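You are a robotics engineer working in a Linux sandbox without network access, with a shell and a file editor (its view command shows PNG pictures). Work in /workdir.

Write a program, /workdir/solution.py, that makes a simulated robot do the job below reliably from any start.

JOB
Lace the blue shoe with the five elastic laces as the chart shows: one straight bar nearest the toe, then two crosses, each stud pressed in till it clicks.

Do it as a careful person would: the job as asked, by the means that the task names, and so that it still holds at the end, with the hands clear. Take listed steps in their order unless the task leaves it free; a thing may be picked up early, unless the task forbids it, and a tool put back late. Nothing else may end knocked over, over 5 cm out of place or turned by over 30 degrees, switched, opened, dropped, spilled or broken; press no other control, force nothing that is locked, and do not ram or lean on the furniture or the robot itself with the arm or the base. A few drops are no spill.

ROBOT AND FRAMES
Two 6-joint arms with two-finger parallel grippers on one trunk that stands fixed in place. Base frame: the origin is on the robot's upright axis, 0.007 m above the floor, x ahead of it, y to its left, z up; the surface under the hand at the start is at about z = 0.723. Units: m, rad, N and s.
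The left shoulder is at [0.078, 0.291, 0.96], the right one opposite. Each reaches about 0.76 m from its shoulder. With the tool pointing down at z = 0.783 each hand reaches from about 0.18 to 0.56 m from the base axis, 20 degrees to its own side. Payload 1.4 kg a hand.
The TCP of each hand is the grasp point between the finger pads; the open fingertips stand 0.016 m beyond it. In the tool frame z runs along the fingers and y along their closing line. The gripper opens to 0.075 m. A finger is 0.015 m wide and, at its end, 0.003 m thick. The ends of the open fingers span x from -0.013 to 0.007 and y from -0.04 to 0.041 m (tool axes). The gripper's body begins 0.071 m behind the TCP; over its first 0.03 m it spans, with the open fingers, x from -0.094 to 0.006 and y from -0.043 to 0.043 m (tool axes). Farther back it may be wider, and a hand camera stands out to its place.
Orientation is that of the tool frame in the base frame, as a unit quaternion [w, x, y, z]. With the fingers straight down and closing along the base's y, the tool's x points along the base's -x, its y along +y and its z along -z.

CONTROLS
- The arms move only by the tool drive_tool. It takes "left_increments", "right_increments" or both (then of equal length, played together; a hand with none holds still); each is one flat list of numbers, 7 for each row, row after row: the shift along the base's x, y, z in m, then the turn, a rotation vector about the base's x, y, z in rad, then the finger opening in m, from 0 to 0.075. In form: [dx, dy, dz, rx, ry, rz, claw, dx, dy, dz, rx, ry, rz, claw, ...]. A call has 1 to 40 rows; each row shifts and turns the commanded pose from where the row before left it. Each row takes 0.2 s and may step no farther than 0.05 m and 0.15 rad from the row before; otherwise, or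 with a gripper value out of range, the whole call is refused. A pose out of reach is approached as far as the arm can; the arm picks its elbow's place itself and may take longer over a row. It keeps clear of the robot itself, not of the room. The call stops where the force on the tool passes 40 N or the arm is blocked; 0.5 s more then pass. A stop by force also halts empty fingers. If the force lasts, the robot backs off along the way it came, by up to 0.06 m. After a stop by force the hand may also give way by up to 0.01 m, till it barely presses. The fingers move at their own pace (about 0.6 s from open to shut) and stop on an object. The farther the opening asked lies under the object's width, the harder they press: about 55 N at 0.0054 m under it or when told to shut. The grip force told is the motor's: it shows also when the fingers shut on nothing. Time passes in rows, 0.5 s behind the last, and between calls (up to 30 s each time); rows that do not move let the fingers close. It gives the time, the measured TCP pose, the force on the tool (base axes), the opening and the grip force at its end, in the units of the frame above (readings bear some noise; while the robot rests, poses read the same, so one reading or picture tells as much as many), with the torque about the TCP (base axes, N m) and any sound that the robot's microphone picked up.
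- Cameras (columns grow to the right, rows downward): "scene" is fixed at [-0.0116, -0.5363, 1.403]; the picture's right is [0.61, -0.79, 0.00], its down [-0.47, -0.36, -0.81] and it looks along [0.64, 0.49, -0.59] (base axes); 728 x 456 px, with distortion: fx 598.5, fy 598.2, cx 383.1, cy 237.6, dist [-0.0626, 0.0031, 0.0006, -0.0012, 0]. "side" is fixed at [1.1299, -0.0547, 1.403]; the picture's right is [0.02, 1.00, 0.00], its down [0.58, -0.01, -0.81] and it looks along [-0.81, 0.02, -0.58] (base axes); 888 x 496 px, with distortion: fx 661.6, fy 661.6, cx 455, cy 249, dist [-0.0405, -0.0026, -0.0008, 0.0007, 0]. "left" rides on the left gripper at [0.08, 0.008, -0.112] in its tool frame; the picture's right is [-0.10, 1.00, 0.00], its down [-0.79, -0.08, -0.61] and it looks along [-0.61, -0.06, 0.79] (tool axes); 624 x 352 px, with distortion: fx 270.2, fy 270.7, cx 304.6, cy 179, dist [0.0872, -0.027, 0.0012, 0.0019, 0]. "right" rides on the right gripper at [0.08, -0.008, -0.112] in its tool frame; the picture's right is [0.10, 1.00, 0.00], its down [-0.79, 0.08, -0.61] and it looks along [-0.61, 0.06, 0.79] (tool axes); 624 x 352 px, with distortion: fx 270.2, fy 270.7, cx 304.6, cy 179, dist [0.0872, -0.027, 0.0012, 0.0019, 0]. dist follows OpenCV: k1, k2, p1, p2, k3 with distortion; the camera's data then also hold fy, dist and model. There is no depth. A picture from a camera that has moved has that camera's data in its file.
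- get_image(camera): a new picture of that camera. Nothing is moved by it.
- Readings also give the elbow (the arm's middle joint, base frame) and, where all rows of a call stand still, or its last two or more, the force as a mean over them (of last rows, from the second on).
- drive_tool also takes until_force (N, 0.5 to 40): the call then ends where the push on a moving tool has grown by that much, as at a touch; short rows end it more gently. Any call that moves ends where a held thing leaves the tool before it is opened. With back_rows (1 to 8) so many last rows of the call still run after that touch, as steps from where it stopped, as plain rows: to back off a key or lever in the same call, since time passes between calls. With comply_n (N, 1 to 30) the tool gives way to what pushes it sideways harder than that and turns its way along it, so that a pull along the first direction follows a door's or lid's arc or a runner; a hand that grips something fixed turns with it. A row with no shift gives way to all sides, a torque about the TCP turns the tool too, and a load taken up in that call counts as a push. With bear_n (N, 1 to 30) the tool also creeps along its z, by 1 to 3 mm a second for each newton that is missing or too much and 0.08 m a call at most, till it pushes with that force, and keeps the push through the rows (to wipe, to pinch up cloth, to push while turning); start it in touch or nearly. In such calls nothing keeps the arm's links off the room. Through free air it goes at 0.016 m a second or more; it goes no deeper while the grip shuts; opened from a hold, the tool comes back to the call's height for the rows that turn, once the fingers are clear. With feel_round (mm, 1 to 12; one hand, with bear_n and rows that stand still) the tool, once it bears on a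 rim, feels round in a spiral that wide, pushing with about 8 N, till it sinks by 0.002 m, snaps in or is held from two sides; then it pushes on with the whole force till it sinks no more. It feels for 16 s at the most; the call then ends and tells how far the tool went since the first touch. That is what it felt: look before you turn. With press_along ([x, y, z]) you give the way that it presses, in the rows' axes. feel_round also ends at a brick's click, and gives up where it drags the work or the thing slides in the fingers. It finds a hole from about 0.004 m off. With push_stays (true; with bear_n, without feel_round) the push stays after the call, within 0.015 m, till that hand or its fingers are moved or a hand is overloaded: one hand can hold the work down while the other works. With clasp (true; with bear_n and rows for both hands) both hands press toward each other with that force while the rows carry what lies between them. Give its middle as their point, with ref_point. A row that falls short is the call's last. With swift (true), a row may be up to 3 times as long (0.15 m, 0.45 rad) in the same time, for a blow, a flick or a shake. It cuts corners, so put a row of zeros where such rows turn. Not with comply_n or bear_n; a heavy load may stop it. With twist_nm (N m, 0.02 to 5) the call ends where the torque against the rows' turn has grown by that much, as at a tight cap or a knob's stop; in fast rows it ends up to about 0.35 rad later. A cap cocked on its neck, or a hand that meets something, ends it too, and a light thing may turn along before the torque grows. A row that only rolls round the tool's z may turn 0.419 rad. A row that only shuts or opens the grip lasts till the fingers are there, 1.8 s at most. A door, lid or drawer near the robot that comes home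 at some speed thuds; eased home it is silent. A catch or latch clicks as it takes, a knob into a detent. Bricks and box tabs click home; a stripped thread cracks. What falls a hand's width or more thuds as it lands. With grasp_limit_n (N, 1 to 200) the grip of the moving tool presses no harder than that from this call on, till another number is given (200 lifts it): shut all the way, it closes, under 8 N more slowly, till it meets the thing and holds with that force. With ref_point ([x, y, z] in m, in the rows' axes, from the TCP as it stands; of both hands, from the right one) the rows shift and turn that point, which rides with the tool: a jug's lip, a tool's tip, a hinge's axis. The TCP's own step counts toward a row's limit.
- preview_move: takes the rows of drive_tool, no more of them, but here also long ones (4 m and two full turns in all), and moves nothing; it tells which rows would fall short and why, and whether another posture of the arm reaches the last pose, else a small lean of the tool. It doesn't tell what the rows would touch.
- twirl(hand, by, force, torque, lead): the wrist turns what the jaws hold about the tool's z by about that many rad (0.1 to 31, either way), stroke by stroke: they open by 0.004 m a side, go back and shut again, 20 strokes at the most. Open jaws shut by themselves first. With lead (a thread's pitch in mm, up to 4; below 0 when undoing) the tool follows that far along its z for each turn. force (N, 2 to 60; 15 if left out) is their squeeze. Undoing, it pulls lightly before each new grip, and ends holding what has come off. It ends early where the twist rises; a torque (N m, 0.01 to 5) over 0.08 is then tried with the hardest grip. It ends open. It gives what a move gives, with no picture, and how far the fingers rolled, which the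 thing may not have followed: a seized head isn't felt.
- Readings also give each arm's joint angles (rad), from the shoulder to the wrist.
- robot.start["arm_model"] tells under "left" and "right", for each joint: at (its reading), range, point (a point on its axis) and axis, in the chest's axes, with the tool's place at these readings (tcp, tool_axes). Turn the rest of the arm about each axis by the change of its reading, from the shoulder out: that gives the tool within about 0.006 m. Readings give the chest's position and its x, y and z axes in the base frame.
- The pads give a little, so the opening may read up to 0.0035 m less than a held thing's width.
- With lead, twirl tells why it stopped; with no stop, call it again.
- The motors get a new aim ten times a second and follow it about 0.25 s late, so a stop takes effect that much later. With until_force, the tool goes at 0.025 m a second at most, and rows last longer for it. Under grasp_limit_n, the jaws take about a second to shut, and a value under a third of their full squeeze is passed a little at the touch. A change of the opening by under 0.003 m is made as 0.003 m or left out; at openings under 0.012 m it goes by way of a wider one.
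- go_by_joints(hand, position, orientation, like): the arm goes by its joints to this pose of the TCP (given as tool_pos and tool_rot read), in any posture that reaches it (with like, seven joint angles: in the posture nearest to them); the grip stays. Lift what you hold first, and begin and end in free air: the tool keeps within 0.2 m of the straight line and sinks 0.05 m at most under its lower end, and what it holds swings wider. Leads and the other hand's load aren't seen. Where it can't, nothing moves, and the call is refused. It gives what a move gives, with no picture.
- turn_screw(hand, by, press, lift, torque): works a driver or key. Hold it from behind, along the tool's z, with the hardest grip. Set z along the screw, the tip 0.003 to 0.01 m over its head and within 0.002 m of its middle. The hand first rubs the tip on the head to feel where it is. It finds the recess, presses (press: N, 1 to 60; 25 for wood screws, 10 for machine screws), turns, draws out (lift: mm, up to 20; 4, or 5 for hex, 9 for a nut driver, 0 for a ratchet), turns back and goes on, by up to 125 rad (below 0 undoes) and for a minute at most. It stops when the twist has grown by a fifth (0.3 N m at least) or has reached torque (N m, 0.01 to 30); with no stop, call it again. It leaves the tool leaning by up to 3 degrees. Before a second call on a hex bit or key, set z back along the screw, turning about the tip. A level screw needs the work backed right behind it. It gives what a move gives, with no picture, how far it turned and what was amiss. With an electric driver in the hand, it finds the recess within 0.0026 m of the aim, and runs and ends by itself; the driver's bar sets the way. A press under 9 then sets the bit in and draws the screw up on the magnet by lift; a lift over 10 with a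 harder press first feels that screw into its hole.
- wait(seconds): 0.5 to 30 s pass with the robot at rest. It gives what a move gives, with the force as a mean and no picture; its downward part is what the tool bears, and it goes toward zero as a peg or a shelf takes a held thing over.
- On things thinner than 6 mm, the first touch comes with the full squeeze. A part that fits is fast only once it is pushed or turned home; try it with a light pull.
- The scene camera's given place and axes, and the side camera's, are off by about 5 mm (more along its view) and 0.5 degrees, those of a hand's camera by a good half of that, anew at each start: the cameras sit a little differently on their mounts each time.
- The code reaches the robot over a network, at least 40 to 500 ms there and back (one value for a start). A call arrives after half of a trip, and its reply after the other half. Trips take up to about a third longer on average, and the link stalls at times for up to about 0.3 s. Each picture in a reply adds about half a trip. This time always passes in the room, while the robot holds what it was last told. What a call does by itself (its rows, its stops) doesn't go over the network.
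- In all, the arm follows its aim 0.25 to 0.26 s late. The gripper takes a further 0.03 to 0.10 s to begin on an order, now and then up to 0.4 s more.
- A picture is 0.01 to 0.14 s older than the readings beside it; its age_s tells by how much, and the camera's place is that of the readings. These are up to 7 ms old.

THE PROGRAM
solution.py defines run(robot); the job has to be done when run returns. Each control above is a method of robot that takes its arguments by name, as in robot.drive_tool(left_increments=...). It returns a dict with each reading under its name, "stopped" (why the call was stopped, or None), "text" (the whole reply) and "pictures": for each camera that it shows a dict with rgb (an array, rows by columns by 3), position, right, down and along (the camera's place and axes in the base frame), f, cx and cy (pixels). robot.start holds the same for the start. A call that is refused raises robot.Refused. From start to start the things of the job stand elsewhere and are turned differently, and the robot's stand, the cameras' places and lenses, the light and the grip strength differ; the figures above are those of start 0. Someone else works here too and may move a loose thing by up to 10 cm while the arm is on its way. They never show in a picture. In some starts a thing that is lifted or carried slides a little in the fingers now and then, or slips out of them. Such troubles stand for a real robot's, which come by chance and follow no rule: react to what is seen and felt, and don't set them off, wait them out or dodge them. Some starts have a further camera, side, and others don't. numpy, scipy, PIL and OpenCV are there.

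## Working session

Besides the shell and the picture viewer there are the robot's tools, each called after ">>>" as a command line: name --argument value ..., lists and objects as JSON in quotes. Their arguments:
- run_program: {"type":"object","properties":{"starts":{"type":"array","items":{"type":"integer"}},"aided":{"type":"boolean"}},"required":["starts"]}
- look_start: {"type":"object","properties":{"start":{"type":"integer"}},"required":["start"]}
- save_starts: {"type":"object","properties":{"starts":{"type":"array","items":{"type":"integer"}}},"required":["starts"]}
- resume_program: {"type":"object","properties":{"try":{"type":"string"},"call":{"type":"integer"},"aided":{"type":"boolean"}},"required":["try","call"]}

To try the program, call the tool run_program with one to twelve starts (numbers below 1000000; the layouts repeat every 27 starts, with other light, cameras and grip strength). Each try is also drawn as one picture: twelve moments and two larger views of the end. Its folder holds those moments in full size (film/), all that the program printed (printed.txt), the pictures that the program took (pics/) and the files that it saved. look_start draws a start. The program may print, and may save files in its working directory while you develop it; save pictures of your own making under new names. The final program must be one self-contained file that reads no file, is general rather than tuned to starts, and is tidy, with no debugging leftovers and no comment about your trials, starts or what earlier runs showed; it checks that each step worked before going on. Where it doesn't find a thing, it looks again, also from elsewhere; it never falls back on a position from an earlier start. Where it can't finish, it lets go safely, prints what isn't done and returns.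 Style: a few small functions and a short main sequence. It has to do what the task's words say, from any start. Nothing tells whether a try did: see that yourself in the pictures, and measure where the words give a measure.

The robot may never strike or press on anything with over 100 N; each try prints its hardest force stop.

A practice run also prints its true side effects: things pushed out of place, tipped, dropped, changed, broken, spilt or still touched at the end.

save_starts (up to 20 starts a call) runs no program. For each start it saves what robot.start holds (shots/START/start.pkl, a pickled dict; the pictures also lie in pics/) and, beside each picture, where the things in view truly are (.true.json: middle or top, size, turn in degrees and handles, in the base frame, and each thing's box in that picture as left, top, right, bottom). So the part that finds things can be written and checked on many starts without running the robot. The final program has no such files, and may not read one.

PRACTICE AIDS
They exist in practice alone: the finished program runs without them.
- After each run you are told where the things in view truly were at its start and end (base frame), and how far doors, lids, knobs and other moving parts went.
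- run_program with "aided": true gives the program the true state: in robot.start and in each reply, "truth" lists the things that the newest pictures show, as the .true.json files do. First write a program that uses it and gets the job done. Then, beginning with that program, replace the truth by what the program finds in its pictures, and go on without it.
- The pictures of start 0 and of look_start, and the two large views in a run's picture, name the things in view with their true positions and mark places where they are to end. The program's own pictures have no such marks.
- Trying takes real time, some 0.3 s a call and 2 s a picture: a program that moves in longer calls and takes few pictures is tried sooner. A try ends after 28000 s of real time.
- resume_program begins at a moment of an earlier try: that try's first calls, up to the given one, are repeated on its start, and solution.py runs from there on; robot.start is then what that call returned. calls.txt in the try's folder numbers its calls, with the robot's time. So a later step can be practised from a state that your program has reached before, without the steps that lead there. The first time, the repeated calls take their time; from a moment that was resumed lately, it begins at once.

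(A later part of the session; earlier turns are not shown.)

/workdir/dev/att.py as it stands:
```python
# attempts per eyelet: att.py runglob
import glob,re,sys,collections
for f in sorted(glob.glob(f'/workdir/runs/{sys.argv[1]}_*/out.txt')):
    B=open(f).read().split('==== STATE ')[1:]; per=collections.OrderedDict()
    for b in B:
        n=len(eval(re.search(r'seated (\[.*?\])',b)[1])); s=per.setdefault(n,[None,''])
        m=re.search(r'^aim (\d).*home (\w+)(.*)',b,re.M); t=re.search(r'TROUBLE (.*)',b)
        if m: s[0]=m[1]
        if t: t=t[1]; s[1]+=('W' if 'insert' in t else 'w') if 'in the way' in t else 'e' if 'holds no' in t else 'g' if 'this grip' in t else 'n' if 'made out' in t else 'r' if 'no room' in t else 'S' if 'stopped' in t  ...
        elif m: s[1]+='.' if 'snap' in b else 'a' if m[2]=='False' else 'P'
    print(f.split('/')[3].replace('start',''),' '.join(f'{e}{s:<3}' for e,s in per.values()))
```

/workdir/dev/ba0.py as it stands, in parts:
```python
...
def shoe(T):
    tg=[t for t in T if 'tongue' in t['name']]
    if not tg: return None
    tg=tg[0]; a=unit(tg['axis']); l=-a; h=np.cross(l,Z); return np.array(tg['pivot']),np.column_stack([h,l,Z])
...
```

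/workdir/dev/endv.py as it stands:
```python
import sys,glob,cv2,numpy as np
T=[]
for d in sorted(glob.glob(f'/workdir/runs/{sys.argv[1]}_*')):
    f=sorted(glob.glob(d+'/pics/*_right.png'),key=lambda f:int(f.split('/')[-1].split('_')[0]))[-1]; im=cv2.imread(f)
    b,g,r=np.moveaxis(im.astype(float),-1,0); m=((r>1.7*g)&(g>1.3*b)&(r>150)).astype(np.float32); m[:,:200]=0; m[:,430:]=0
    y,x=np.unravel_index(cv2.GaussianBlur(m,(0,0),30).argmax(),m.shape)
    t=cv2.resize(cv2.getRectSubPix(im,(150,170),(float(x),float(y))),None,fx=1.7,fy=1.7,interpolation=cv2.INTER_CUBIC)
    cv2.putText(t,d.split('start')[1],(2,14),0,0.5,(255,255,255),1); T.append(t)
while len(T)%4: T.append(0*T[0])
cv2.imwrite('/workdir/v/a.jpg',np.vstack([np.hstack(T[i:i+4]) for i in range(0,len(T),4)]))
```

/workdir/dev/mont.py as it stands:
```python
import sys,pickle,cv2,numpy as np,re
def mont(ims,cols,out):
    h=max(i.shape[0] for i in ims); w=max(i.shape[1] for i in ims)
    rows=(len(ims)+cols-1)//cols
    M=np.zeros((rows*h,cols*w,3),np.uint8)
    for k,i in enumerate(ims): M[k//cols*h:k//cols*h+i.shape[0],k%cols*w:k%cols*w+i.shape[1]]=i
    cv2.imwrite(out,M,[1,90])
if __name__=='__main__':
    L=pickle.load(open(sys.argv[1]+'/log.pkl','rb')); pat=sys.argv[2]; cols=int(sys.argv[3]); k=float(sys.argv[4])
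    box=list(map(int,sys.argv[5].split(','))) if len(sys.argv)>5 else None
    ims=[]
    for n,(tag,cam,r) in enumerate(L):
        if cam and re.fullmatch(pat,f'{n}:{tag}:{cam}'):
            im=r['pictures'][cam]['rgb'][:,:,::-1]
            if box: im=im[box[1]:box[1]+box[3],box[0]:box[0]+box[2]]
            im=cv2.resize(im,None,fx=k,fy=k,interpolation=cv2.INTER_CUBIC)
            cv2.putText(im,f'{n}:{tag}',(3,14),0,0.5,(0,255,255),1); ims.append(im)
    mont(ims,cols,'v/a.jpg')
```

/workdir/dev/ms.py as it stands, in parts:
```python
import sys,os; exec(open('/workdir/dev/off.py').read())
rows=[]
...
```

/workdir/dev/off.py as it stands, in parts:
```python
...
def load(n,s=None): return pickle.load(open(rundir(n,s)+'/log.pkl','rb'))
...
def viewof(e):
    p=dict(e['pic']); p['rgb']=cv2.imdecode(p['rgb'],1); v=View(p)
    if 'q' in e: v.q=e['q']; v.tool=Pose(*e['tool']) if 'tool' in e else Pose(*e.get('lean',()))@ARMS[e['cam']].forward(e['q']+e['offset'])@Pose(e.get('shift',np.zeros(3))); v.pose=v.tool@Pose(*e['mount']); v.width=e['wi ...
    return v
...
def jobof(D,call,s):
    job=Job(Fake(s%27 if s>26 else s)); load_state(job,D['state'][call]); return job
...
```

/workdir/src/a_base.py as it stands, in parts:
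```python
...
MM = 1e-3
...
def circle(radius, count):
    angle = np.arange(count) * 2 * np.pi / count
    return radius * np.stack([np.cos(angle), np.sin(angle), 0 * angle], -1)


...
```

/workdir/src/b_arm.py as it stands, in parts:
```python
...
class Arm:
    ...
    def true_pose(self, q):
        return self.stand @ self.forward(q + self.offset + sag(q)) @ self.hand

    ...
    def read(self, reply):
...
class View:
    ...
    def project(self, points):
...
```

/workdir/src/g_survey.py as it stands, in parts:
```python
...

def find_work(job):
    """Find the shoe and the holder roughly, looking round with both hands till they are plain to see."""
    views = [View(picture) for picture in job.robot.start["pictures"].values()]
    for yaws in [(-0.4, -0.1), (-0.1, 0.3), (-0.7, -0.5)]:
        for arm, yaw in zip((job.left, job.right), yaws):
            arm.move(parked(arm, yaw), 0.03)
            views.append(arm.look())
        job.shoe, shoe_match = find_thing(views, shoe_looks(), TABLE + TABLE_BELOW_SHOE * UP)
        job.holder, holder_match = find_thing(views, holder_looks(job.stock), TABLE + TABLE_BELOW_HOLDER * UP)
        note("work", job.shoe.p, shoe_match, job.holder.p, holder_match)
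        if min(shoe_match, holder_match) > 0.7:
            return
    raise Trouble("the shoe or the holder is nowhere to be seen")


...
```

>>> run_program --starts '[20013,20014,20015,20016,20017,20018,20019,20020,20021,20022,20023,20025]'

```text
start 20013: the program ran to its end; ended at 1416 s after 594 calls; force stops 0; side effects: none; picture: runs/059_start20013/film.png
truly, at the start (base frame, m): orange elastic lace middle [0.55, 0.174, 0.74]; lace stud middle [0.519, 0.177, 0.74], turned -96.0 degrees; lace stud middle [0.581, 0.171, 0.74], turned 84.0 degrees; orange elastic lace middle [0.546, 0.132, 0.74]; lace stud middle [0.515, 0.135, 0.74], turned -96.0 degrees; lace stud middle [0.577, 0.129, 0.74], turned 84.0 degrees; orange elastic lace middle [0.542, 0.09, 0.74]; lace stud middle [0.511, 0.094, 0.74], turned -96.0 degrees; lace stud middle [0.572, 0.087, 0.74], turned 84.0 degrees; orange elastic lace middle [0.537, 0.049, 0.74]; lace stud middle [0.507, 0.052, 0.74], turned -96.0 degrees; lace stud middle [0.568, 0.046, 0.74], turned 84.0 degrees; orange elastic lace middle [0.533, 0.007, 0.74]; lace stud middle [0.502, 0.01, 0.74], turned -96.0 degrees; lace stud middle [0.564, 0.004, 0.74], turned 84.0 degrees; blue shoe tongue middle [0.511, -0.267, 0.824], turned to -6.5 degrees (shut -43.0, open 0.0)
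truly, at the end (base frame, m): orange elastic lace middle [0.47, -0.271, 0.816]; lace stud middle [0.468, -0.293, 0.818], turned 3.0 degrees; lace stud middle [0.465, -0.248, 0.818], turned -174.0 degrees; orange elastic lace middle [0.493, -0.269, 0.83]; lace stud middle [0.482, -0.292, 0.827], turned -22.0 degrees; lace stud middle [0.495, -0.245, 0.834], turned 161.0 degrees; orange elastic lace middle [0.493, -0.268, 0.832]; lace stud middle [0.498, -0.291, 0.835], turned 6.0 degrees; lace stud middle [0.48, -0.246, 0.826], turned -153.0 degrees; orange elastic lace middle [0.518, -0.265, 0.843]; lace stud middle [0.514, -0.29, 0.842], turned -17.0 degrees; lace stud middle [0.528, -0.242, 0.844], turned 150.0 degrees; orange elastic lace middle [0.522, -0.268, 0.845]; lace stud middle [0.531, -0.291, 0.844], turned 32.0 degrees; lace stud middle [0.511, -0.244, 0.843], turned -172.0 degrees; blue shoe tongue middle [0.513, -0.267, 0.824], turned to -6.6 degrees (shut -43.0, open 0.0)
truly, parts that move: blue shoe tongue turns from -43 (shut) to 0 (open) degrees: -6.5 at the start, -6.6 to -6.5 on the way, -6.6 at the end
Trying again: the right hand holds no stud.
All ten studs have clicked home.

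start 20014: the program ran to its end; ended at 1295 s after 564 calls; force stops 0; side effects: none; picture: runs/059_start20014/film.png
truly, at the start (base frame, m): orange elastic lace middle [0.601, 0.067, 0.738]; lace stud middle [0.57, 0.071, 0.738], turned -98.0 degrees; lace stud middle [0.631, 0.062, 0.738], turned 82.0 degrees; orange elastic lace middle [0.595, 0.025, 0.738]; lace stud middle [0.564, 0.029, 0.738], turned -98.0 degrees; lace stud middle [0.625, 0.02, 0.738], turned 82.0 degrees; orange elastic lace middle [0.589, -0.017, 0.738]; lace stud middle [0.558, -0.012, 0.738], turned -98.0 degrees; lace stud middle [0.619, -0.021, 0.738], turned 82.0 degrees; orange elastic lace middle [0.583, -0.058, 0.738]; lace stud middle [0.552, -0.054, 0.738], turned -98.0 degrees; lace stud middle [0.613, -0.063, 0.738], turned 82.0 degrees; orange elastic lace middle [0.576, -0.1, 0.738]; lace stud middle [0.546, -0.095, 0.738], turned -98.0 degrees; lace stud middle [0.607, -0.104, 0.738], turned 82.0 degrees; blue shoe tongue middle [0.471, -0.345, 0.822], turned to -6.5 degrees (shut -43.0, open 0.0)
truly, at the end (base frame, m): orange elastic lace middle [0.428, -0.338, 0.813]; lace stud middle [0.425, -0.36, 0.816], turned -9.0 degrees; lace stud middle [0.432, -0.315, 0.816], turned 172.0 degrees; orange elastic lace middle [0.453, -0.341, 0.826]; lace stud middle [0.44, -0.362, 0.824], turned -35.0 degrees; lace stud middle [0.463, -0.32, 0.832], turned 145.0 degrees; orange elastic lace middle [0.454, -0.343, 0.827]; lace stud middle [0.455, -0.365, 0.832], turned 8.0 degrees; lace stud middle [0.447, -0.317, 0.824], turned -167.0 degrees; orange elastic lace middle [0.483, -0.346, 0.842]; lace stud middle [0.47, -0.368, 0.84], turned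 -21.0 degrees; lace stud middle [0.495, -0.324, 0.841], turned 152.0 degrees; orange elastic lace middle [0.483, -0.348, 0.843]; lace stud middle [0.487, -0.373, 0.841], turned 23.0 degrees; lace stud middle [0.478, -0.323, 0.84], turned 177.0 degrees; blue shoe tongue middle [0.475, -0.346, 0.822], turned to -6.3 degrees (shut -43.0, open 0.0)
truly, parts that move: blue shoe tongue turns from -43 (shut) to 0 (open) degrees: -6.5 at the start, -6.7 to -6.3 on the way, -6.3 at the end
All ten studs have clicked home.

start 20015: the program ran to its end; ended at 1830 s after 690 calls; force stops 0; side effects: none; picture: runs/059_start20015/film.png
truly, at the start (base frame, m): orange elastic lace middle [0.563, 0.218, 0.754]; lace stud middle [0.532, 0.217, 0.754], turned -89.0 degrees; lace stud middle [0.594, 0.218, 0.754], turned 91.0 degrees; orange elastic lace middle [0.563, 0.176, 0.754]; lace stud middle [0.532, 0.175, 0.754], turned -89.0 degrees; lace stud middle [0.594, 0.176, 0.754], turned 91.0 degrees; orange elastic lace middle [0.564, 0.134, 0.754]; lace stud middle [0.533, 0.133, 0.754], turned -89.0 degrees; lace stud middle [0.595, 0.134, 0.754], turned 91.0 degrees; orange elastic lace middle [0.564, 0.092, 0.754]; lace stud middle [0.533, 0.091, 0.754], turned -89.0 degrees; lace stud middle [0.595, 0.092, 0.754], turned 91.0 degrees; orange elastic lace middle [0.565, 0.05, 0.754]; lace stud middle [0.534, 0.049, 0.754], turned -89.0 degrees; lace stud middle [0.596, 0.05, 0.754], turned 91.0 degrees; lace holder middle [0.564, 0.134, 0.744], turned -89.0 degrees
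truly, at the end (base frame, m): orange elastic lace middle [0.486, -0.341, 0.828]; lace stud middle [0.49, -0.362, 0.832], turned 0.0 degrees; lace stud middle [0.483, -0.317, 0.832], turned -173.0 degrees; orange elastic lace middle [0.513, -0.336, 0.843]; lace stud middle [0.505, -0.36, 0.84], turned -15.0 degrees; lace stud middle [0.513, -0.312, 0.848], turned 164.0 degrees; orange elastic lace middle [0.513, -0.336, 0.844]; lace stud middle [0.52, -0.358, 0.848], turned 47.0 degrees; lace stud middle [0.498, -0.315, 0.84], turned -147.0 degrees; orange elastic lace middle [0.542, -0.33, 0.859]; lace stud middle [0.536, -0.355, 0.856], turned -10.0 degrees; lace stud middle [0.546, -0.305, 0.858], turned 167.0 degrees; orange elastic lace middle [0.543, -0.331, 0.863]; lace stud middle [0.553, -0.354, 0.859], turned 2.0 degrees; lace stud middle [0.529, -0.31, 0.856], turned -168.0 degrees; blue shoe tongue middle [0.533, -0.332, 0.838], turned to -6.7 degrees (shut -43.0, open 0.0)
truly, parts that move: blue shoe tongue turns from -43 (shut) to 0 (open) degrees: -6.5 at the start, -6.7 to -6.5 on the way, -6.7 at the end
All ten studs have clicked home.

start 20016: the program ran to its end; ended at 1625 s after 693 calls; force stops 0; side effects: none; picture: runs/059_start20016/film.png
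truly, at the start (base frame, m): orange elastic lace middle [0.591, 0.048, 0.752]; lace stud middle [0.561, 0.056, 0.752], turned -105.0 degrees; lace stud middle [0.621, 0.04, 0.752], turned 75.0 degrees; orange elastic lace middle [0.58, 0.008, 0.752]; lace stud middle [0.55, 0.016, 0.752], turned -105.0 degrees; lace stud middle [0.61, 0.0, 0.752], turned 75.0 degrees; orange elastic lace middle [0.569, -0.033, 0.752]; lace stud middle [0.539, -0.025, 0.752], turned -105.0 degrees; lace stud middle [0.599, -0.041, 0.752], turned 75.0 degrees; orange elastic lace middle [0.559, -0.073, 0.752]; lace stud middle [0.529, -0.065, 0.752], turned -105.0 degrees; lace stud middle [0.588, -0.081, 0.752], turned 75.0 degrees; orange elastic lace middle [0.548, -0.114, 0.752]; lace stud middle [0.518, -0.106, 0.752], turned -105.0 degrees; lace stud middle [0.578, -0.122, 0.752], turned 75.0 degrees; blue shoe tongue middle [0.481, -0.408, 0.836], turned to -6.5 degrees (shut -43.0, open 0.0)
truly, at the end (base frame, m): orange elastic lace middle [0.44, -0.395, 0.828]; lace stud middle [0.431, -0.414, 0.83], turned -33.0 degrees; lace stud middle [0.447, -0.372, 0.83], turned 160.0 degrees; orange elastic lace middle [0.463, -0.402, 0.841]; lace stud middle [0.445, -0.42, 0.838], turned -45.0 degrees; lace stud middle [0.476, -0.383, 0.847], turned 133.0 degrees; orange elastic lace middle [0.463, -0.403, 0.842]; lace stud middle [0.459, -0.426, 0.847], turned 17.0 degrees; lace stud middle [0.461, -0.377, 0.838], turned -176.0 degrees; orange elastic lace middle [0.493, -0.413, 0.859]; lace stud middle [0.474, -0.431, 0.855], turned -45.0 degrees; lace stud middle [0.507, -0.393, 0.856], turned 141.0 degrees; orange elastic lace middle [0.491, -0.413, 0.861]; lace stud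 middle [0.49, -0.439, 0.857], turned -6.0 degrees; lace stud middle [0.491, -0.388, 0.855], turned 164.0 degrees; blue shoe tongue middle [0.483, -0.41, 0.836], turned to -6.7 degrees (shut -43.0, open 0.0)
truly, parts that move: blue shoe tongue turns from -43 (shut) to 0 (open) degrees: -6.5 at the start, -6.7 to -6.5 on the way, -6.7 at the end
All ten studs have clicked home.

start 20017: the program ran to its end; ended at 1943 s after 748 calls; force stops 0; side effects: none; picture: runs/059_start20017/film.png
truly, at the start (base frame, m): orange elastic lace middle [0.578, 0.19, 0.743]; lace stud middle [0.548, 0.185, 0.743], turned -81.0 degrees; lace stud middle [0.609, 0.195, 0.743], turned 99.0 degrees; orange elastic lace middle [0.585, 0.148, 0.743]; lace stud middle [0.554, 0.143, 0.743], turned -81.0 degrees; lace stud middle [0.615, 0.153, 0.743], turned 99.0 degrees; orange elastic lace middle [0.592, 0.107, 0.743]; lace stud middle [0.561, 0.102, 0.743], turned -81.0 degrees; lace stud middle [0.622, 0.112, 0.743], turned 99.0 degrees; orange elastic lace middle [0.598, 0.065, 0.743]; lace stud middle [0.568, 0.061, 0.743], turned -81.0 degrees; lace stud middle [0.629, 0.07, 0.743], turned 99.0 degrees; orange elastic lace middle [0.605, 0.024, 0.743]; lace stud middle [0.574, 0.019, 0.743], turned -81.0 degrees; lace stud middle [0.636, 0.029, 0.743], turned 99.0 degrees; blue shoe tongue middle [0.514, -0.325, 0.827], turned to -6.5 degrees (shut -43.0, open 0.0)
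truly, at the end (base frame, m): orange elastic lace middle [0.474, -0.324, 0.819]; lace stud middle [0.473, -0.345, 0.821], turned 0.0 degrees; lace stud middle [0.471, -0.3, 0.821], turned -177.0 degrees; orange elastic lace middle [0.498, -0.321, 0.832]; lace stud middle [0.488, -0.345, 0.829], turned -21.0 degrees; lace stud middle [0.501, -0.299, 0.838], turned 154.0 degrees; orange elastic lace middle [0.498, -0.321, 0.835]; lace stud middle [0.503, -0.345, 0.838], turned 37.0 degrees; lace stud middle [0.486, -0.299, 0.829], turned -155.0 degrees; orange elastic lace middle [0.529, -0.32, 0.85]; lace stud middle [0.519, -0.344, 0.846], turned -19.0 degrees; lace stud middle [0.534, -0.296, 0.847], turned 163.0 degrees; orange elastic lace middle [0.519, -0.324, 0.852]; lace stud middle [0.536, -0.345, 0.848], turned 28.0 degrees; lace stud middle [0.517, -0.298, 0.846], turned 176.0 degrees; blue shoe tongue middle [0.519, -0.321, 0.827], turned to -6.4 degrees (shut -43.0, open 0.0)
truly, parts that move: blue shoe tongue turns from -43 (shut) to 0 (open) degrees: -6.5 at the start, -6.6 to -6.3 on the way, -6.4 at the end
Taking a new grip: the peg keeps missing its eyelet.
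All ten studs have clicked home.

start 20018: the program ran to its end; ended at 1645 s after 683 calls; force stops 0; side effects: none; picture: runs/059_start20018/film.png
truly, at the start (base frame, m): orange elastic lace middle [0.571, 0.224, 0.746]; lace stud middle [0.54, 0.223, 0.746], turned -89.0 degrees; lace stud middle [0.602, 0.224, 0.746], turned 91.0 degrees; orange elastic lace middle [0.572, 0.182, 0.746]; lace stud middle [0.541, 0.181, 0.746], turned -89.0 degrees; lace stud middle [0.603, 0.182, 0.746], turned 91.0 degrees; orange elastic lace middle [0.572, 0.14, 0.746]; lace stud middle [0.541, 0.139, 0.746], turned -89.0 degrees; lace stud middle [0.603, 0.14, 0.746], turned 91.0 degrees; orange elastic lace middle [0.573, 0.098, 0.746]; lace stud middle [0.542, 0.097, 0.746], turned -89.0 degrees; lace stud middle [0.604, 0.098, 0.746], turned 91.0 degrees; orange elastic lace middle [0.573, 0.056, 0.746]; lace stud middle [0.542, 0.055, 0.746], turned -89.0 degrees; lace stud middle [0.604, 0.056, 0.746], turned 91.0 degrees; blue shoe tongue middle [0.537, -0.327, 0.83], turned to -6.5 degrees (shut -43.0, open 0.0)
truly, at the end (base frame, m): orange elastic lace middle [0.489, -0.331, 0.821]; lace stud middle [0.489, -0.353, 0.824], turned 3.0 degrees; lace stud middle [0.488, -0.307, 0.823], turned -176.0 degrees; orange elastic lace middle [0.515, -0.331, 0.835]; lace stud middle [0.505, -0.352, 0.832], turned -23.0 degrees; lace stud middle [0.518, -0.306, 0.84], turned 160.0 degrees; orange elastic lace middle [0.515, -0.328, 0.84]; lace stud middle [0.52, -0.352, 0.841], turned 14.0 degrees; lace stud middle [0.503, -0.307, 0.831], turned -155.0 degrees; orange elastic lace middle [0.544, -0.328, 0.85]; lace stud middle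 [0.536, -0.351, 0.848], turned -21.0 degrees; lace stud middle [0.551, -0.303, 0.849], turned 164.0 degrees; orange elastic lace middle [0.543, -0.331, 0.851]; lace stud middle [0.554, -0.353, 0.85], turned 48.0 degrees; lace stud middle [0.535, -0.306, 0.848], turned -172.0 degrees; blue shoe tongue middle [0.536, -0.329, 0.83], turned to -6.4 degrees (shut -43.0, open 0.0)
truly, parts that move: blue shoe tongue turns from -43 (shut) to 0 (open) degrees: -6.5 at the start, -6.5 to -6.2 on the way, -6.4 at the end
Taking a new grip: something is in the way of the right hand.
All ten studs have clicked home.

start 20019: the program ran to its end; ended at 1316 s after 578 calls; force stops 0; side effects: none; picture: runs/059_start20019/film.png
truly, at the start (base frame, m): orange elastic lace middle [0.655, 0.131, 0.738]; lace stud middle [0.627, 0.142, 0.738], turned -112.0 degrees; lace stud middle [0.684, 0.119, 0.738], turned 68.0 degrees; orange elastic lace middle [0.64, 0.092, 0.738]; lace stud middle [0.611, 0.103, 0.738], turned -112.0 degrees; lace stud middle [0.668, 0.08, 0.738], turned 68.0 degrees; orange elastic lace middle [0.624, 0.053, 0.738]; lace stud middle [0.595, 0.064, 0.738], turned -112.0 degrees; lace stud middle [0.652, 0.041, 0.738], turned 68.0 degrees; orange elastic lace middle [0.608, 0.014, 0.738]; lace stud middle [0.579, 0.026, 0.738], turned -112.0 degrees; lace stud middle [0.637, 0.002, 0.738], turned 68.0 degrees; orange elastic lace middle [0.592, -0.025, 0.738]; lace stud middle [0.564, -0.013, 0.738], turned -112.0 degrees; lace stud middle [0.621, -0.037, 0.738], turned 68.0 degrees; blue shoe tongue middle [0.483, -0.379, 0.822], turned to -6.5 degrees (shut -43.0, open 0.0)
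truly, at the end (base frame, m): orange elastic lace middle [0.494, -0.38, 0.844]; lace stud middle [0.48, -0.402, 0.841], turned -29.0 degrees; lace stud middle [0.506, -0.359, 0.842], turned 151.0 degrees; orange elastic lace middle [0.464, -0.375, 0.826]; lace stud middle [0.449, -0.395, 0.824], turned -36.0 degrees; lace stud middle [0.473, -0.353, 0.833], turned 144.0 degrees; orange elastic lace middle [0.438, -0.371, 0.813]; lace stud middle [0.434, -0.392, 0.816], turned -14.0 degrees; lace stud middle [0.444, -0.348, 0.816], turned 170.0 degrees; orange elastic lace middle [0.455, -0.375, 0.828]; lace stud middle [0.464, -0.398, 0.833], turned 12.0 degrees; lace stud middle [0.458, -0.35, 0.824], turned -167.0 degrees; orange elastic lace middle [0.495, -0.382, 0.846]; lace stud middle [0.496, -0.407, 0.843], turned -16.0 degrees; lace stud middle [0.489, -0.357, 0.841], turned 176.0 degrees; blue shoe tongue middle [0.485, -0.379, 0.822], turned to -6.3 degrees (shut -43.0, open 0.0)
truly, parts that move: blue shoe tongue turns from -43 (shut) to 0 (open) degrees: -6.5 at the start, -6.6 to -6.3 on the way, -6.3 at the end
All ten studs have clicked home.

start 20020: the program ran to its end; ended at 1440 s after 572 calls; force stops 0; side effects: none; picture: runs/059_start20020/film.png
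truly, at the start (base frame, m): orange elastic lace middle [0.676, 0.137, 0.742]; lace stud middle [0.646, 0.145, 0.742], turned -106.0 degrees; lace stud middle [0.706, 0.128, 0.742], turned 74.0 degrees; orange elastic lace middle [0.665, 0.097, 0.742]; lace stud middle [0.635, 0.105, 0.742], turned -106.0 degrees; lace stud middle [0.694, 0.088, 0.742], turned 74.0 degrees; orange elastic lace middle [0.653, 0.056, 0.742]; lace stud middle [0.623, 0.065, 0.742], turned -106.0 degrees; lace stud middle [0.683, 0.048, 0.742], turned 74.0 degrees; orange elastic lace middle [0.641, 0.016, 0.742]; lace stud middle [0.612, 0.024, 0.742], turned -106.0 degrees; lace stud middle [0.671, 0.007, 0.742], turned 74.0 degrees; orange elastic lace middle [0.63, -0.025, 0.742]; lace stud middle [0.6, -0.016, 0.742], turned -106.0 degrees; lace stud middle [0.659, -0.033, 0.742], turned 74.0 degrees; blue shoe tongue middle [0.519, -0.367, 0.826], turned to -6.5 degrees (shut -43.0, open 0.0)
truly, at the end (base frame, m): orange elastic lace middle [0.478, -0.36, 0.819]; lace stud middle [0.471, -0.38, 0.821], turned -19.0 degrees; lace stud middle [0.481, -0.335, 0.82], turned 168.0 degrees; orange elastic lace middle [0.499, -0.361, 0.829]; lace stud middle [0.486, -0.383, 0.828], turned -35.0 degrees; lace stud middle [0.51, -0.342, 0.837], turned 137.0 degrees; orange elastic lace middle [0.5, -0.363, 0.831]; lace stud middle [0.501, -0.386, 0.837], turned 15.0 degrees; lace stud middle [0.495, -0.338, 0.828], turned -169.0 degrees; orange elastic lace middle [0.531, -0.369, 0.848]; lace stud middle [0.516, -0.39, 0.845], turned -37.0 degrees; lace stud middle [0.543, -0.347, 0.846], turned 149.0 degrees; orange elastic lace middle [0.529, -0.37, 0.849]; lace stud middle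 [0.533, -0.395, 0.847], turned 19.0 degrees; lace stud middle [0.526, -0.345, 0.845], turned 173.0 degrees; blue shoe tongue middle [0.522, -0.368, 0.826], turned to -6.7 degrees (shut -43.0, open 0.0)
truly, parts that move: blue shoe tongue turns from -43 (shut) to 0 (open) degrees: -6.5 at the start, -6.7 to -6.5 on the way, -6.7 at the end
All ten studs have clicked home.

start 20021: the program ran to its end; ended at 1697 s after 685 calls; force stops 1, the hardest at 40 N; side effects: none; picture: runs/059_start20021/film.png
truly, at the start (base frame, m): orange elastic lace middle [0.646, 0.087, 0.756]; lace stud middle [0.62, 0.104, 0.756], turned -123.0 degrees; lace stud middle [0.672, 0.07, 0.756], turned 57.0 degrees; orange elastic lace middle [0.623, 0.052, 0.756]; lace stud middle [0.597, 0.069, 0.756], turned -123.0 degrees; lace stud middle [0.649, 0.035, 0.756], turned 57.0 degrees; orange elastic lace middle [0.6, 0.017, 0.756]; lace stud middle [0.574, 0.034, 0.756], turned -123.0 degrees; lace stud middle [0.626, 0.0, 0.756], turned 57.0 degrees; orange elastic lace middle [0.577, -0.018, 0.756]; lace stud middle [0.551, -0.001, 0.756], turned -123.0 degrees; lace stud middle [0.603, -0.035, 0.756], turned 57.0 degrees; orange elastic lace middle [0.554, -0.053, 0.756]; lace stud middle [0.528, -0.036, 0.756], turned -123.0 degrees; lace stud middle [0.58, -0.07, 0.756], turned 57.0 degrees; blue shoe tongue middle [0.477, -0.367, 0.84], turned to -6.5 degrees (shut -43.0, open 0.0)
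truly, at the end (base frame, m): orange elastic lace middle [0.489, -0.37, 0.863]; lace stud middle [0.493, -0.395, 0.86], turned 23.0 degrees; lace stud middle [0.484, -0.344, 0.859], turned 178.0 degrees; orange elastic lace middle [0.491, -0.368, 0.863]; lace stud middle [0.477, -0.39, 0.859], turned -36.0 degrees; lace stud middle [0.501, -0.346, 0.86], turned 156.0 degrees; orange elastic lace middle [0.458, -0.363, 0.845]; lace stud middle [0.461, -0.387, 0.851], turned 37.0 degrees; lace stud middle [0.453, -0.34, 0.842], turned -167.0 degrees; orange elastic lace middle [0.44, -0.361, 0.834]; lace stud middle [0.431, -0.382, 0.834], turned -11.0 degrees; lace stud middle [0.438, -0.338, 0.834], turned 172.0 degrees; orange elastic lace middle [0.461, -0.365, 0.847]; lace stud middle [0.445, -0.385, 0.843], turned -38.0 degrees; lace stud middle [0.468, -0.342, 0.851], turned 147.0 degrees; blue shoe tongue middle [0.481, -0.367, 0.84], turned to -6.8 degrees (shut -43.0, open 0.0)
truly, parts that move: blue shoe tongue turns from -43 (shut) to 0 (open) degrees: -6.5 at the start, -6.9 to -6.5 on the way, -6.8 at the end
All ten studs have clicked home.

start 20022: the program ran to its end; ended at 1655 s after 681 calls; force stops 0; side effects: none; picture: runs/059_start20022/film.png
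truly, at the start (base frame, m): orange elastic lace middle [0.587, 0.031, 0.738]; lace stud middle [0.557, 0.04, 0.738], turned -107.0 degrees; lace stud middle [0.616, 0.022, 0.738], turned 73.0 degrees; orange elastic lace middle [0.574, -0.009, 0.738]; lace stud middle [0.545, 0.0, 0.738], turned -107.0 degrees; lace stud middle [0.604, -0.018, 0.738], turned 73.0 degrees; orange elastic lace middle [0.562, -0.049, 0.738]; lace stud middle [0.532, -0.04, 0.738], turned -107.0 degrees; lace stud middle [0.592, -0.058, 0.738], turned 73.0 degrees; orange elastic lace middle [0.55, -0.089, 0.738]; lace stud middle [0.52, -0.08, 0.738], turned -107.0 degrees; lace stud middle [0.579, -0.098, 0.738], turned 73.0 degrees; orange elastic lace middle [0.537, -0.129, 0.738]; lace stud middle [0.508, -0.12, 0.738], turned -107.0 degrees; lace stud middle [0.567, -0.139, 0.738], turned 73.0 degrees; blue shoe tongue middle [0.449, -0.39, 0.822], turned to -6.5 degrees (shut -43.0, open 0.0)
truly, at the end (base frame, m): orange elastic lace middle [0.409, -0.383, 0.814]; lace stud middle [0.402, -0.404, 0.817], turned -24.0 degrees; lace stud middle [0.41, -0.359, 0.816], turned 172.0 degrees; orange elastic lace middle [0.434, -0.387, 0.83]; lace stud middle [0.417, -0.407, 0.825], turned -49.0 degrees; lace stud middle [0.44, -0.364, 0.833], turned 148.0 degrees; orange elastic lace middle [0.434, -0.385, 0.832]; lace stud middle [0.432, -0.409, 0.833], turned -14.0 degrees; lace stud middle [0.425, -0.362, 0.824], turned -166.0 degrees; orange elastic lace middle [0.463, -0.391, 0.845]; lace stud middle [0.448, -0.412, 0.841], turned -31.0 degrees; lace stud middle [0.473, -0.368, 0.842], turned 152.0 degrees; orange elastic lace middle [0.46, -0.392, 0.847]; lace stud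 middle [0.465, -0.417, 0.843], turned 14.0 degrees; lace stud middle [0.456, -0.367, 0.841], turned 177.0 degrees; blue shoe tongue middle [0.453, -0.389, 0.822], turned to -6.8 degrees (shut -43.0, open 0.0)
truly, parts that move: blue shoe tongue turns from -43 (shut) to 0 (open) degrees: -6.5 at the start, -6.8 to -6.5 on the way, -6.8 at the end
All ten studs have clicked home.

start 20023: the program ran to its end; ended at 1484 s after 638 calls; force stops 0; side effects: none; picture: runs/059_start20023/film.png
truly, at the start (base frame, m): orange elastic lace middle [0.579, 0.087, 0.749]; lace stud middle [0.548, 0.091, 0.749], turned -97.0 degrees; lace stud middle [0.609, 0.083, 0.749], turned 83.0 degrees; orange elastic lace middle [0.573, 0.046, 0.749]; lace stud middle [0.543, 0.05, 0.749], turned -97.0 degrees; lace stud middle [0.604, 0.042, 0.749], turned 83.0 degrees; orange elastic lace middle [0.568, 0.004, 0.749]; lace stud middle [0.537, 0.008, 0.749], turned -97.0 degrees; lace stud middle [0.599, 0.0, 0.749], turned 83.0 degrees; orange elastic lace middle [0.562, -0.038, 0.749]; lace stud middle [0.532, -0.034, 0.749], turned -97.0 degrees; lace stud middle [0.593, -0.042, 0.749], turned 83.0 degrees; orange elastic lace middle [0.557, -0.079, 0.749]; lace stud middle [0.526, -0.075, 0.749], turned -97.0 degrees; lace stud middle [0.588, -0.083, 0.749], turned 83.0 degrees; blue shoe tongue middle [0.478, -0.421, 0.833], turned to -6.5 degrees (shut -43.0, open 0.0)
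truly, at the end (base frame, m): orange elastic lace middle [0.441, -0.408, 0.827]; lace stud middle [0.43, -0.429, 0.827], turned -20.0 degrees; lace stud middle [0.443, -0.385, 0.827], turned 162.0 degrees; orange elastic lace middle [0.462, -0.415, 0.839]; lace stud middle [0.444, -0.433, 0.836], turned -43.0 degrees; lace stud middle [0.472, -0.394, 0.844], turned 139.0 degrees; orange elastic lace middle [0.462, -0.414, 0.842]; lace stud middle [0.459, -0.438, 0.844], turned -11.0 degrees; lace stud middle [0.457, -0.389, 0.835], turned -174.0 degrees; orange elastic lace middle [0.49, -0.423, 0.855]; lace stud middle [0.474, -0.442, 0.852], turned -35.0 degrees; lace stud middle [0.504, -0.402, 0.853], turned 145.0 degrees; orange elastic lace middle [0.489, -0.424, 0.855]; lace stud middle [0.49, -0.449, 0.854], turned 13.0 degrees; lace stud middle [0.487, -0.398, 0.852], turned 169.0 degrees; blue shoe tongue middle [0.481, -0.421, 0.833], turned to -6.5 degrees (shut -43.0, open 0.0)
truly, parts that move: blue shoe tongue turns from -43 (shut) to 0 (open) degrees: -6.5 at the start, -6.5 to -6.4 on the way, -6.5 at the end
All ten studs have clicked home.

start 20025: the program ran to its end; ended at 1700 s after 746 calls; force stops 1, the hardest at 40 N; side effects: none; picture: runs/059_start20025/film.png
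truly, at the start (base frame, m): orange elastic lace middle [0.573, 0.26, 0.755]; lace stud middle [0.543, 0.254, 0.755], turned -79.0 degrees; lace stud middle [0.604, 0.266, 0.755], turned 101.0 degrees; orange elastic lace middle [0.582, 0.219, 0.755]; lace stud middle [0.551, 0.213, 0.755], turned -79.0 degrees; lace stud middle [0.612, 0.225, 0.755], turned 101.0 degrees; orange elastic lace middle [0.59, 0.178, 0.755]; lace stud middle [0.559, 0.171, 0.755], turned -79.0 degrees; lace stud middle [0.62, 0.184, 0.755], turned 101.0 degrees; orange elastic lace middle [0.598, 0.136, 0.755]; lace stud middle [0.568, 0.13, 0.755], turned -79.0 degrees; lace stud middle [0.628, 0.142, 0.755], turned 101.0 degrees; orange elastic lace middle [0.606, 0.095, 0.755]; lace stud middle [0.576, 0.089, 0.755], turned -79.0 degrees; lace stud middle [0.637, 0.101, 0.755], turned 101.0 degrees; blue shoe tongue middle [0.614, -0.22, 0.839], turned to -6.5 degrees (shut -43.0, open 0.0)
truly, at the end (base frame, m): orange elastic lace middle [0.568, -0.232, 0.83]; lace stud middle [0.572, -0.252, 0.833], turned 18.0 degrees; lace stud middle [0.563, -0.208, 0.833], turned -168.0 degrees; orange elastic lace middle [0.591, -0.225, 0.843]; lace stud middle [0.587, -0.25, 0.841], turned -28.0 degrees; lace stud middle [0.593, -0.202, 0.85], turned 156.0 degrees; orange elastic lace middle [0.593, -0.227, 0.845]; lace stud middle [0.602, -0.247, 0.85], turned 18.0 degrees; lace stud middle [0.578, -0.205, 0.841], turned -147.0 degrees; orange elastic lace middle [0.619, -0.215, 0.861]; lace stud middle [0.618, -0.243, 0.859], turned -8.0 degrees; lace stud middle [0.625, -0.194, 0.859], turned 170.0 degrees; orange elastic lace middle [0.621, -0.223, 0.861]; lace stud middle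 [0.635, -0.243, 0.861], turned 77.0 degrees; lace stud middle [0.609, -0.199, 0.858], turned -163.0 degrees; blue shoe tongue middle [0.614, -0.221, 0.839], turned to -6.3 degrees (shut -43.0, open 0.0)
truly, parts that move: blue shoe tongue turns from -43 (shut) to 0 (open) degrees: -6.5 at the start, -6.6 to -6.3 on the way, -6.3 at the end
Trying again: the right arm was stopped.
Taking a new grip: the peg keeps missing its eyelet.
Taking a new grip: something is in the way of the right hand.
All ten studs have clicked home.
```

```bash
cd /workdir; cp -r src bak/src_059; python dev/att.py '059*'; python dev/endv.py 059; for s in 20021 20025; do grep -n -B7 -A4 "force" runs/059_start$s/out.txt | cut -c1-330; done; grep -B3 "TROUBLE" runs/059_start20025/out.txt | cut -c1-330; python dev/sq.py 059 20025 9
```

```text
059_20013 5.   0.   7.   1.   6.   2a.  9e.  3.   8.   4a. 
059_20014 5.   0.   7.   1.   6.   2a.  9.   3.   8.   4a. 
059_20015 5.   0a.  7.   1a.  6.   2aP. 9.   3a.  8.   4a. 
059_20016 5.   0a.  7.   1P.  6.   2a.  9.   3aP. 8.   4a. 
059_20017 5.   0.   7.   1.   6.   2a.  9.   3?aPa. 8.   4P. 
059_20018 5.   0.   7.   1P.  6.   2a.  9.   3W.  8.   4aa.
059_20019 5.   0.   7.   1.   6.   2a.  9.   3a.  8.   4a. 
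059_20020 5.   0.   7.   1.   6.   2a.  9.   3.   8.   4P. 
059_20021 5.   0a.  7.   1a.  6.   2.   9.   3a.  8.   4aP.
059_20022 5.   0a.  7.   1P.  6.   2a.  9.   3.   8.   4aa.
059_20023 5.   0.   7.   1.   6.   2a.  9.   3a.  8.   4aP.
059_20025 5.   0a.  7.   1a.  6.   2S?. 9.   3W.  8.   4aa.
1343-pressed [ 0. 24.] [1.07 0.56 4.31]
1344-  [638] r t=1592.2 lag [ 75 131  65 -87  72 -27] F [-8.9, -9.5, 23.4] w 0.011 51.6  
1345-pressed [ 0. 31.] [1.31 0.1  5.34]
1346-  [639] r t=1594.6 lag [  89  155   72 -106   85  -31] F [-7.1, -13.4, 27.6] w 0.011 52.5  
1347-pressed [ 0. 37.] [ 2.44 -2.14  7.81]
1348-  [640] r t=1597.2 lag [ 100  147   63 -104  111  -40] F [-9.3, -11.7, 25.7] w 0.011 51.8  
1349-pressed [ 0.12 36.  ] [ 1.85 -0.54  6.2 ]
1350:  [641] r t=1599.2 lag [  72   54  280 -383    6   44] F [-7.4, 4.2, -0.4] w 0.011 52.8 stopped in row 7 (right hand): the force on the tool passed its limit at 40 N (the readings are from after the stop); the commanded pose is now the measured one ['stops so far: 1, the hardest at 40 N', 'stopped in row 7 (right hand): the
1351-  [643] r t=1601.3 lag [ 2  3 -5  4 -4 -4] F [-1.3, 0.5, 0.4] w 0.015 0.6  ['stops so far: 1, the hardest at 40 N']
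1352-  [645] r t=1605.0 lag [-11  32 -32  21   4 -10] F [-8.5, 7.6, -0.7] w 0.015 0.0  ['stops so far: 1, the hardest at 40 N']
1353-   best to look 0.072
1354-   best for the right hand to get there 0.021
700-  [346] r t=816.5 lag [12 36 -5 -6 19 19] F [0.5, -1.0, 2.3] w 0.02 0.0  
701-settle [ 1.46 -0.23  0.35] [ -0.08  -8.99  20.6  -13.89  -2.91  -1.74]
702-refind [0. 0. 0.] 0.946
703-  [348] r t=818.2 lag [ 11  31 -24  23  18  14] F [-11.6, 0.8, -1.2] w 0.02 0.0  
704-settle [ 1.41 -0.04  0.92] [ 1.37 -0.74  5.49 -1.64  1.32  4.15]
705-  [349] r t=819.8 lag [-13  12 -13  13 -23 -15] F [1.3, 0.8, 1.0] w 0.02 0.1  
706-settle [ 0.17 -0.25 -0.49] [ 0.52  2.69 -7.78  8.82  3.03 -3.45]
707:  [350] r t=821.1 lag [ 12  20   2 -12 -20  -3] F [-1.8, 0.9, -0.8] w 0.0 39.0 stopped in row 4 (right hand): the force on the tool passed its limit at 40 N (the readings are from after the stop); the commanded pose is now the measured one ['stops so far: 1, the hardest at 40 N', 'stopped in row 4 (right hand): the force on 
708-!!!! TROUBLE the right arm was stopped drive<grip<close_on<take_loose<take_from_shoe<advance<lace
709-  [353] l t=823.7 lag [ 6  1  2 -2  2 -2] F [0.5, 0.2, -0.3] w 0.03 0.1  ['stops so far: 1, the hardest at 40 N']
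710-  [355] l t=827.1 lag [  7 -20 -17  12  -4  10] F [-0.6, 2.0, -4.4] w 0.03 0.2  ['stops so far: 1, the hardest at 40 N']
711-   best for the left hand to get there 0.001
  [349] r t=819.8 lag [-13  12 -13  13 -23 -15] F [1.3, 0.8, 1.0] w 0.02 0.1  
settle [ 0.17 -0.25 -0.49] [ 0.52  2.69 -7.78  8.82  3.03 -3.45]
  [350] r t=821.1 lag [ 12  20   2 -12 -20  -3] F [-1.8, 0.9, -0.8] w 0.0 39.0 stopped in row 4 (right hand): the force on the tool passed its limit at 40 N (the readings are from after the stop); the commanded pose is now the measured one ['stops so far: 1, the hardest at 40 N', 'stopped in row 4 (right hand): the force on the 
!!!! TROUBLE the right arm was stopped drive<grip<close_on<take_loose<take_from_shoe<advance<lace
--
settle [0.69 0.41 1.08] [ 2.23  1.38 -4.7  10.44  1.18 -4.46]
  [395] r t=919.9 lag [ 16  41 -18 -29  23  19] F [-9.2, -1.8, 5.2] w 0.01 51.3  ['stops so far: 1, the hardest at 40 N']
entered [-2.6   4.62 -0.43]
!!!! TROUBLE the peg keeps missing its eyelet enter<insert<seat
--
settle [1.59 1.9  1.44] [ 2.31  9.69 -4.23 -8.45 -3.84  6.63]
  [532] r t=1232.2 lag [-17 -36   8  10  30 -19] F [5.0, 1.5, -5.8] w 0.01 51.0  ['stops so far: 1, the hardest at 40 N']
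settle [0.52 3.32 0.19] [ 3.23 -4.06  6.75  8.91 -0.31 -1.04]
!!!! TROUBLE something is in the way of the right hand settle<enter<insert<seat
636 L(63 -34 38|-.6 .4 -.7|0.0 .9 .4)1.01 c3.8 G(7.5 .0 15.1 th70 xy1.0 r0.39)
653 AIM 1.88 (32 -4 15) E(-1 -1 -1)
665 L(58 -34 36|0.7 .2 -.7|-.5 .9 -.2)0.93 c3.6 G(3.5 .0 15.3 th0 xy-0.3 r0.30)
682 AIM 2.54 (-10 -18 -30) E(-1 0 -2)
695 L(65 -28 50|0.5 .4 -.8|-.3 .9 .3)0.95 c0.8 G(0.9 .0 15.8 th15 xy0.9 r0.07)
717 AIM 0.34 home(-0 -6 0) E(-0 -0 -1) SNAP
```

View /workdir/v/a.jpg

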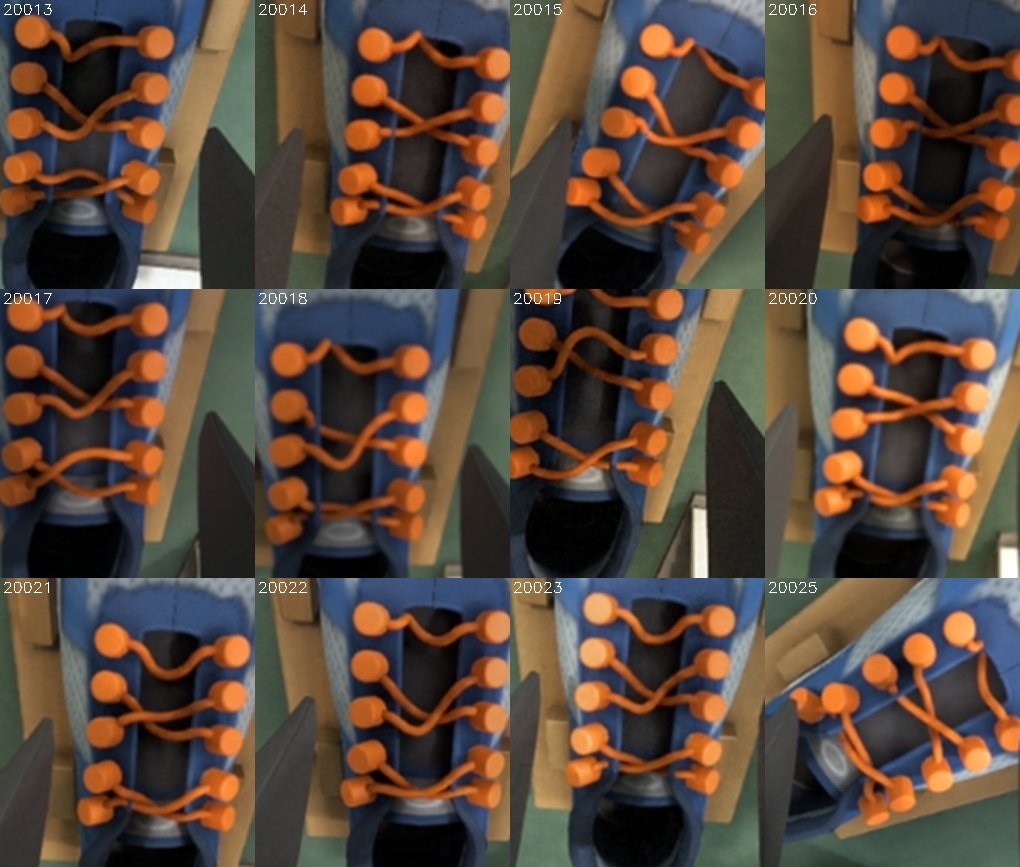

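```bash
cd /workdir && cat > /tmp/o.py <<'EOF'
exec(open('/workdir/dev/off.py').read())
T=[]
for r,s in ((57,108),(57,107),(57,102)):
    D=load(r,s); c=min(k for k in D['state'] if k!='shoe'); job=jobof(D,c,s)
    E=[e for e in D['log'] if e['call']<=c and e['cam']=='right' and 'find_work' in e['tag']][:1]
    for e in E:
        v=viewof(e); v.pose=job.right.true_pose(e['q'])@job.right.mount
        X,Y=np.meshgrid(np.arange(-140,260,0.5),np.arange(100,-100,-0.5))
        px=v.project(job.shoe(np.stack([X,Y,0*X-38],-1).reshape(-1,3)*MM)).reshape(X.shape+(2,)).astype(np.float32)
        im=cv2.remap(v.rgb,px[...,0],px[...,1],cv2.INTER_CUBIC).clip(0,255).astype(np.uint8)[:,:,::-1].copy()
        for x in range(-120,260,20):
            cv2.putText(im,str(x),((x+140)*2-10,10),0,0.35,(255,255,255),1)
            for y in range(-80,81,20): cv2.circle(im,((x+140)*2,(100-y)*2),1,(0,0,255),-1)
        T.append(im)
cv2.imwrite('v/a.jpg',np.vstack(T))
EOF
python /tmp/o.py
```

```text
(no output)
```

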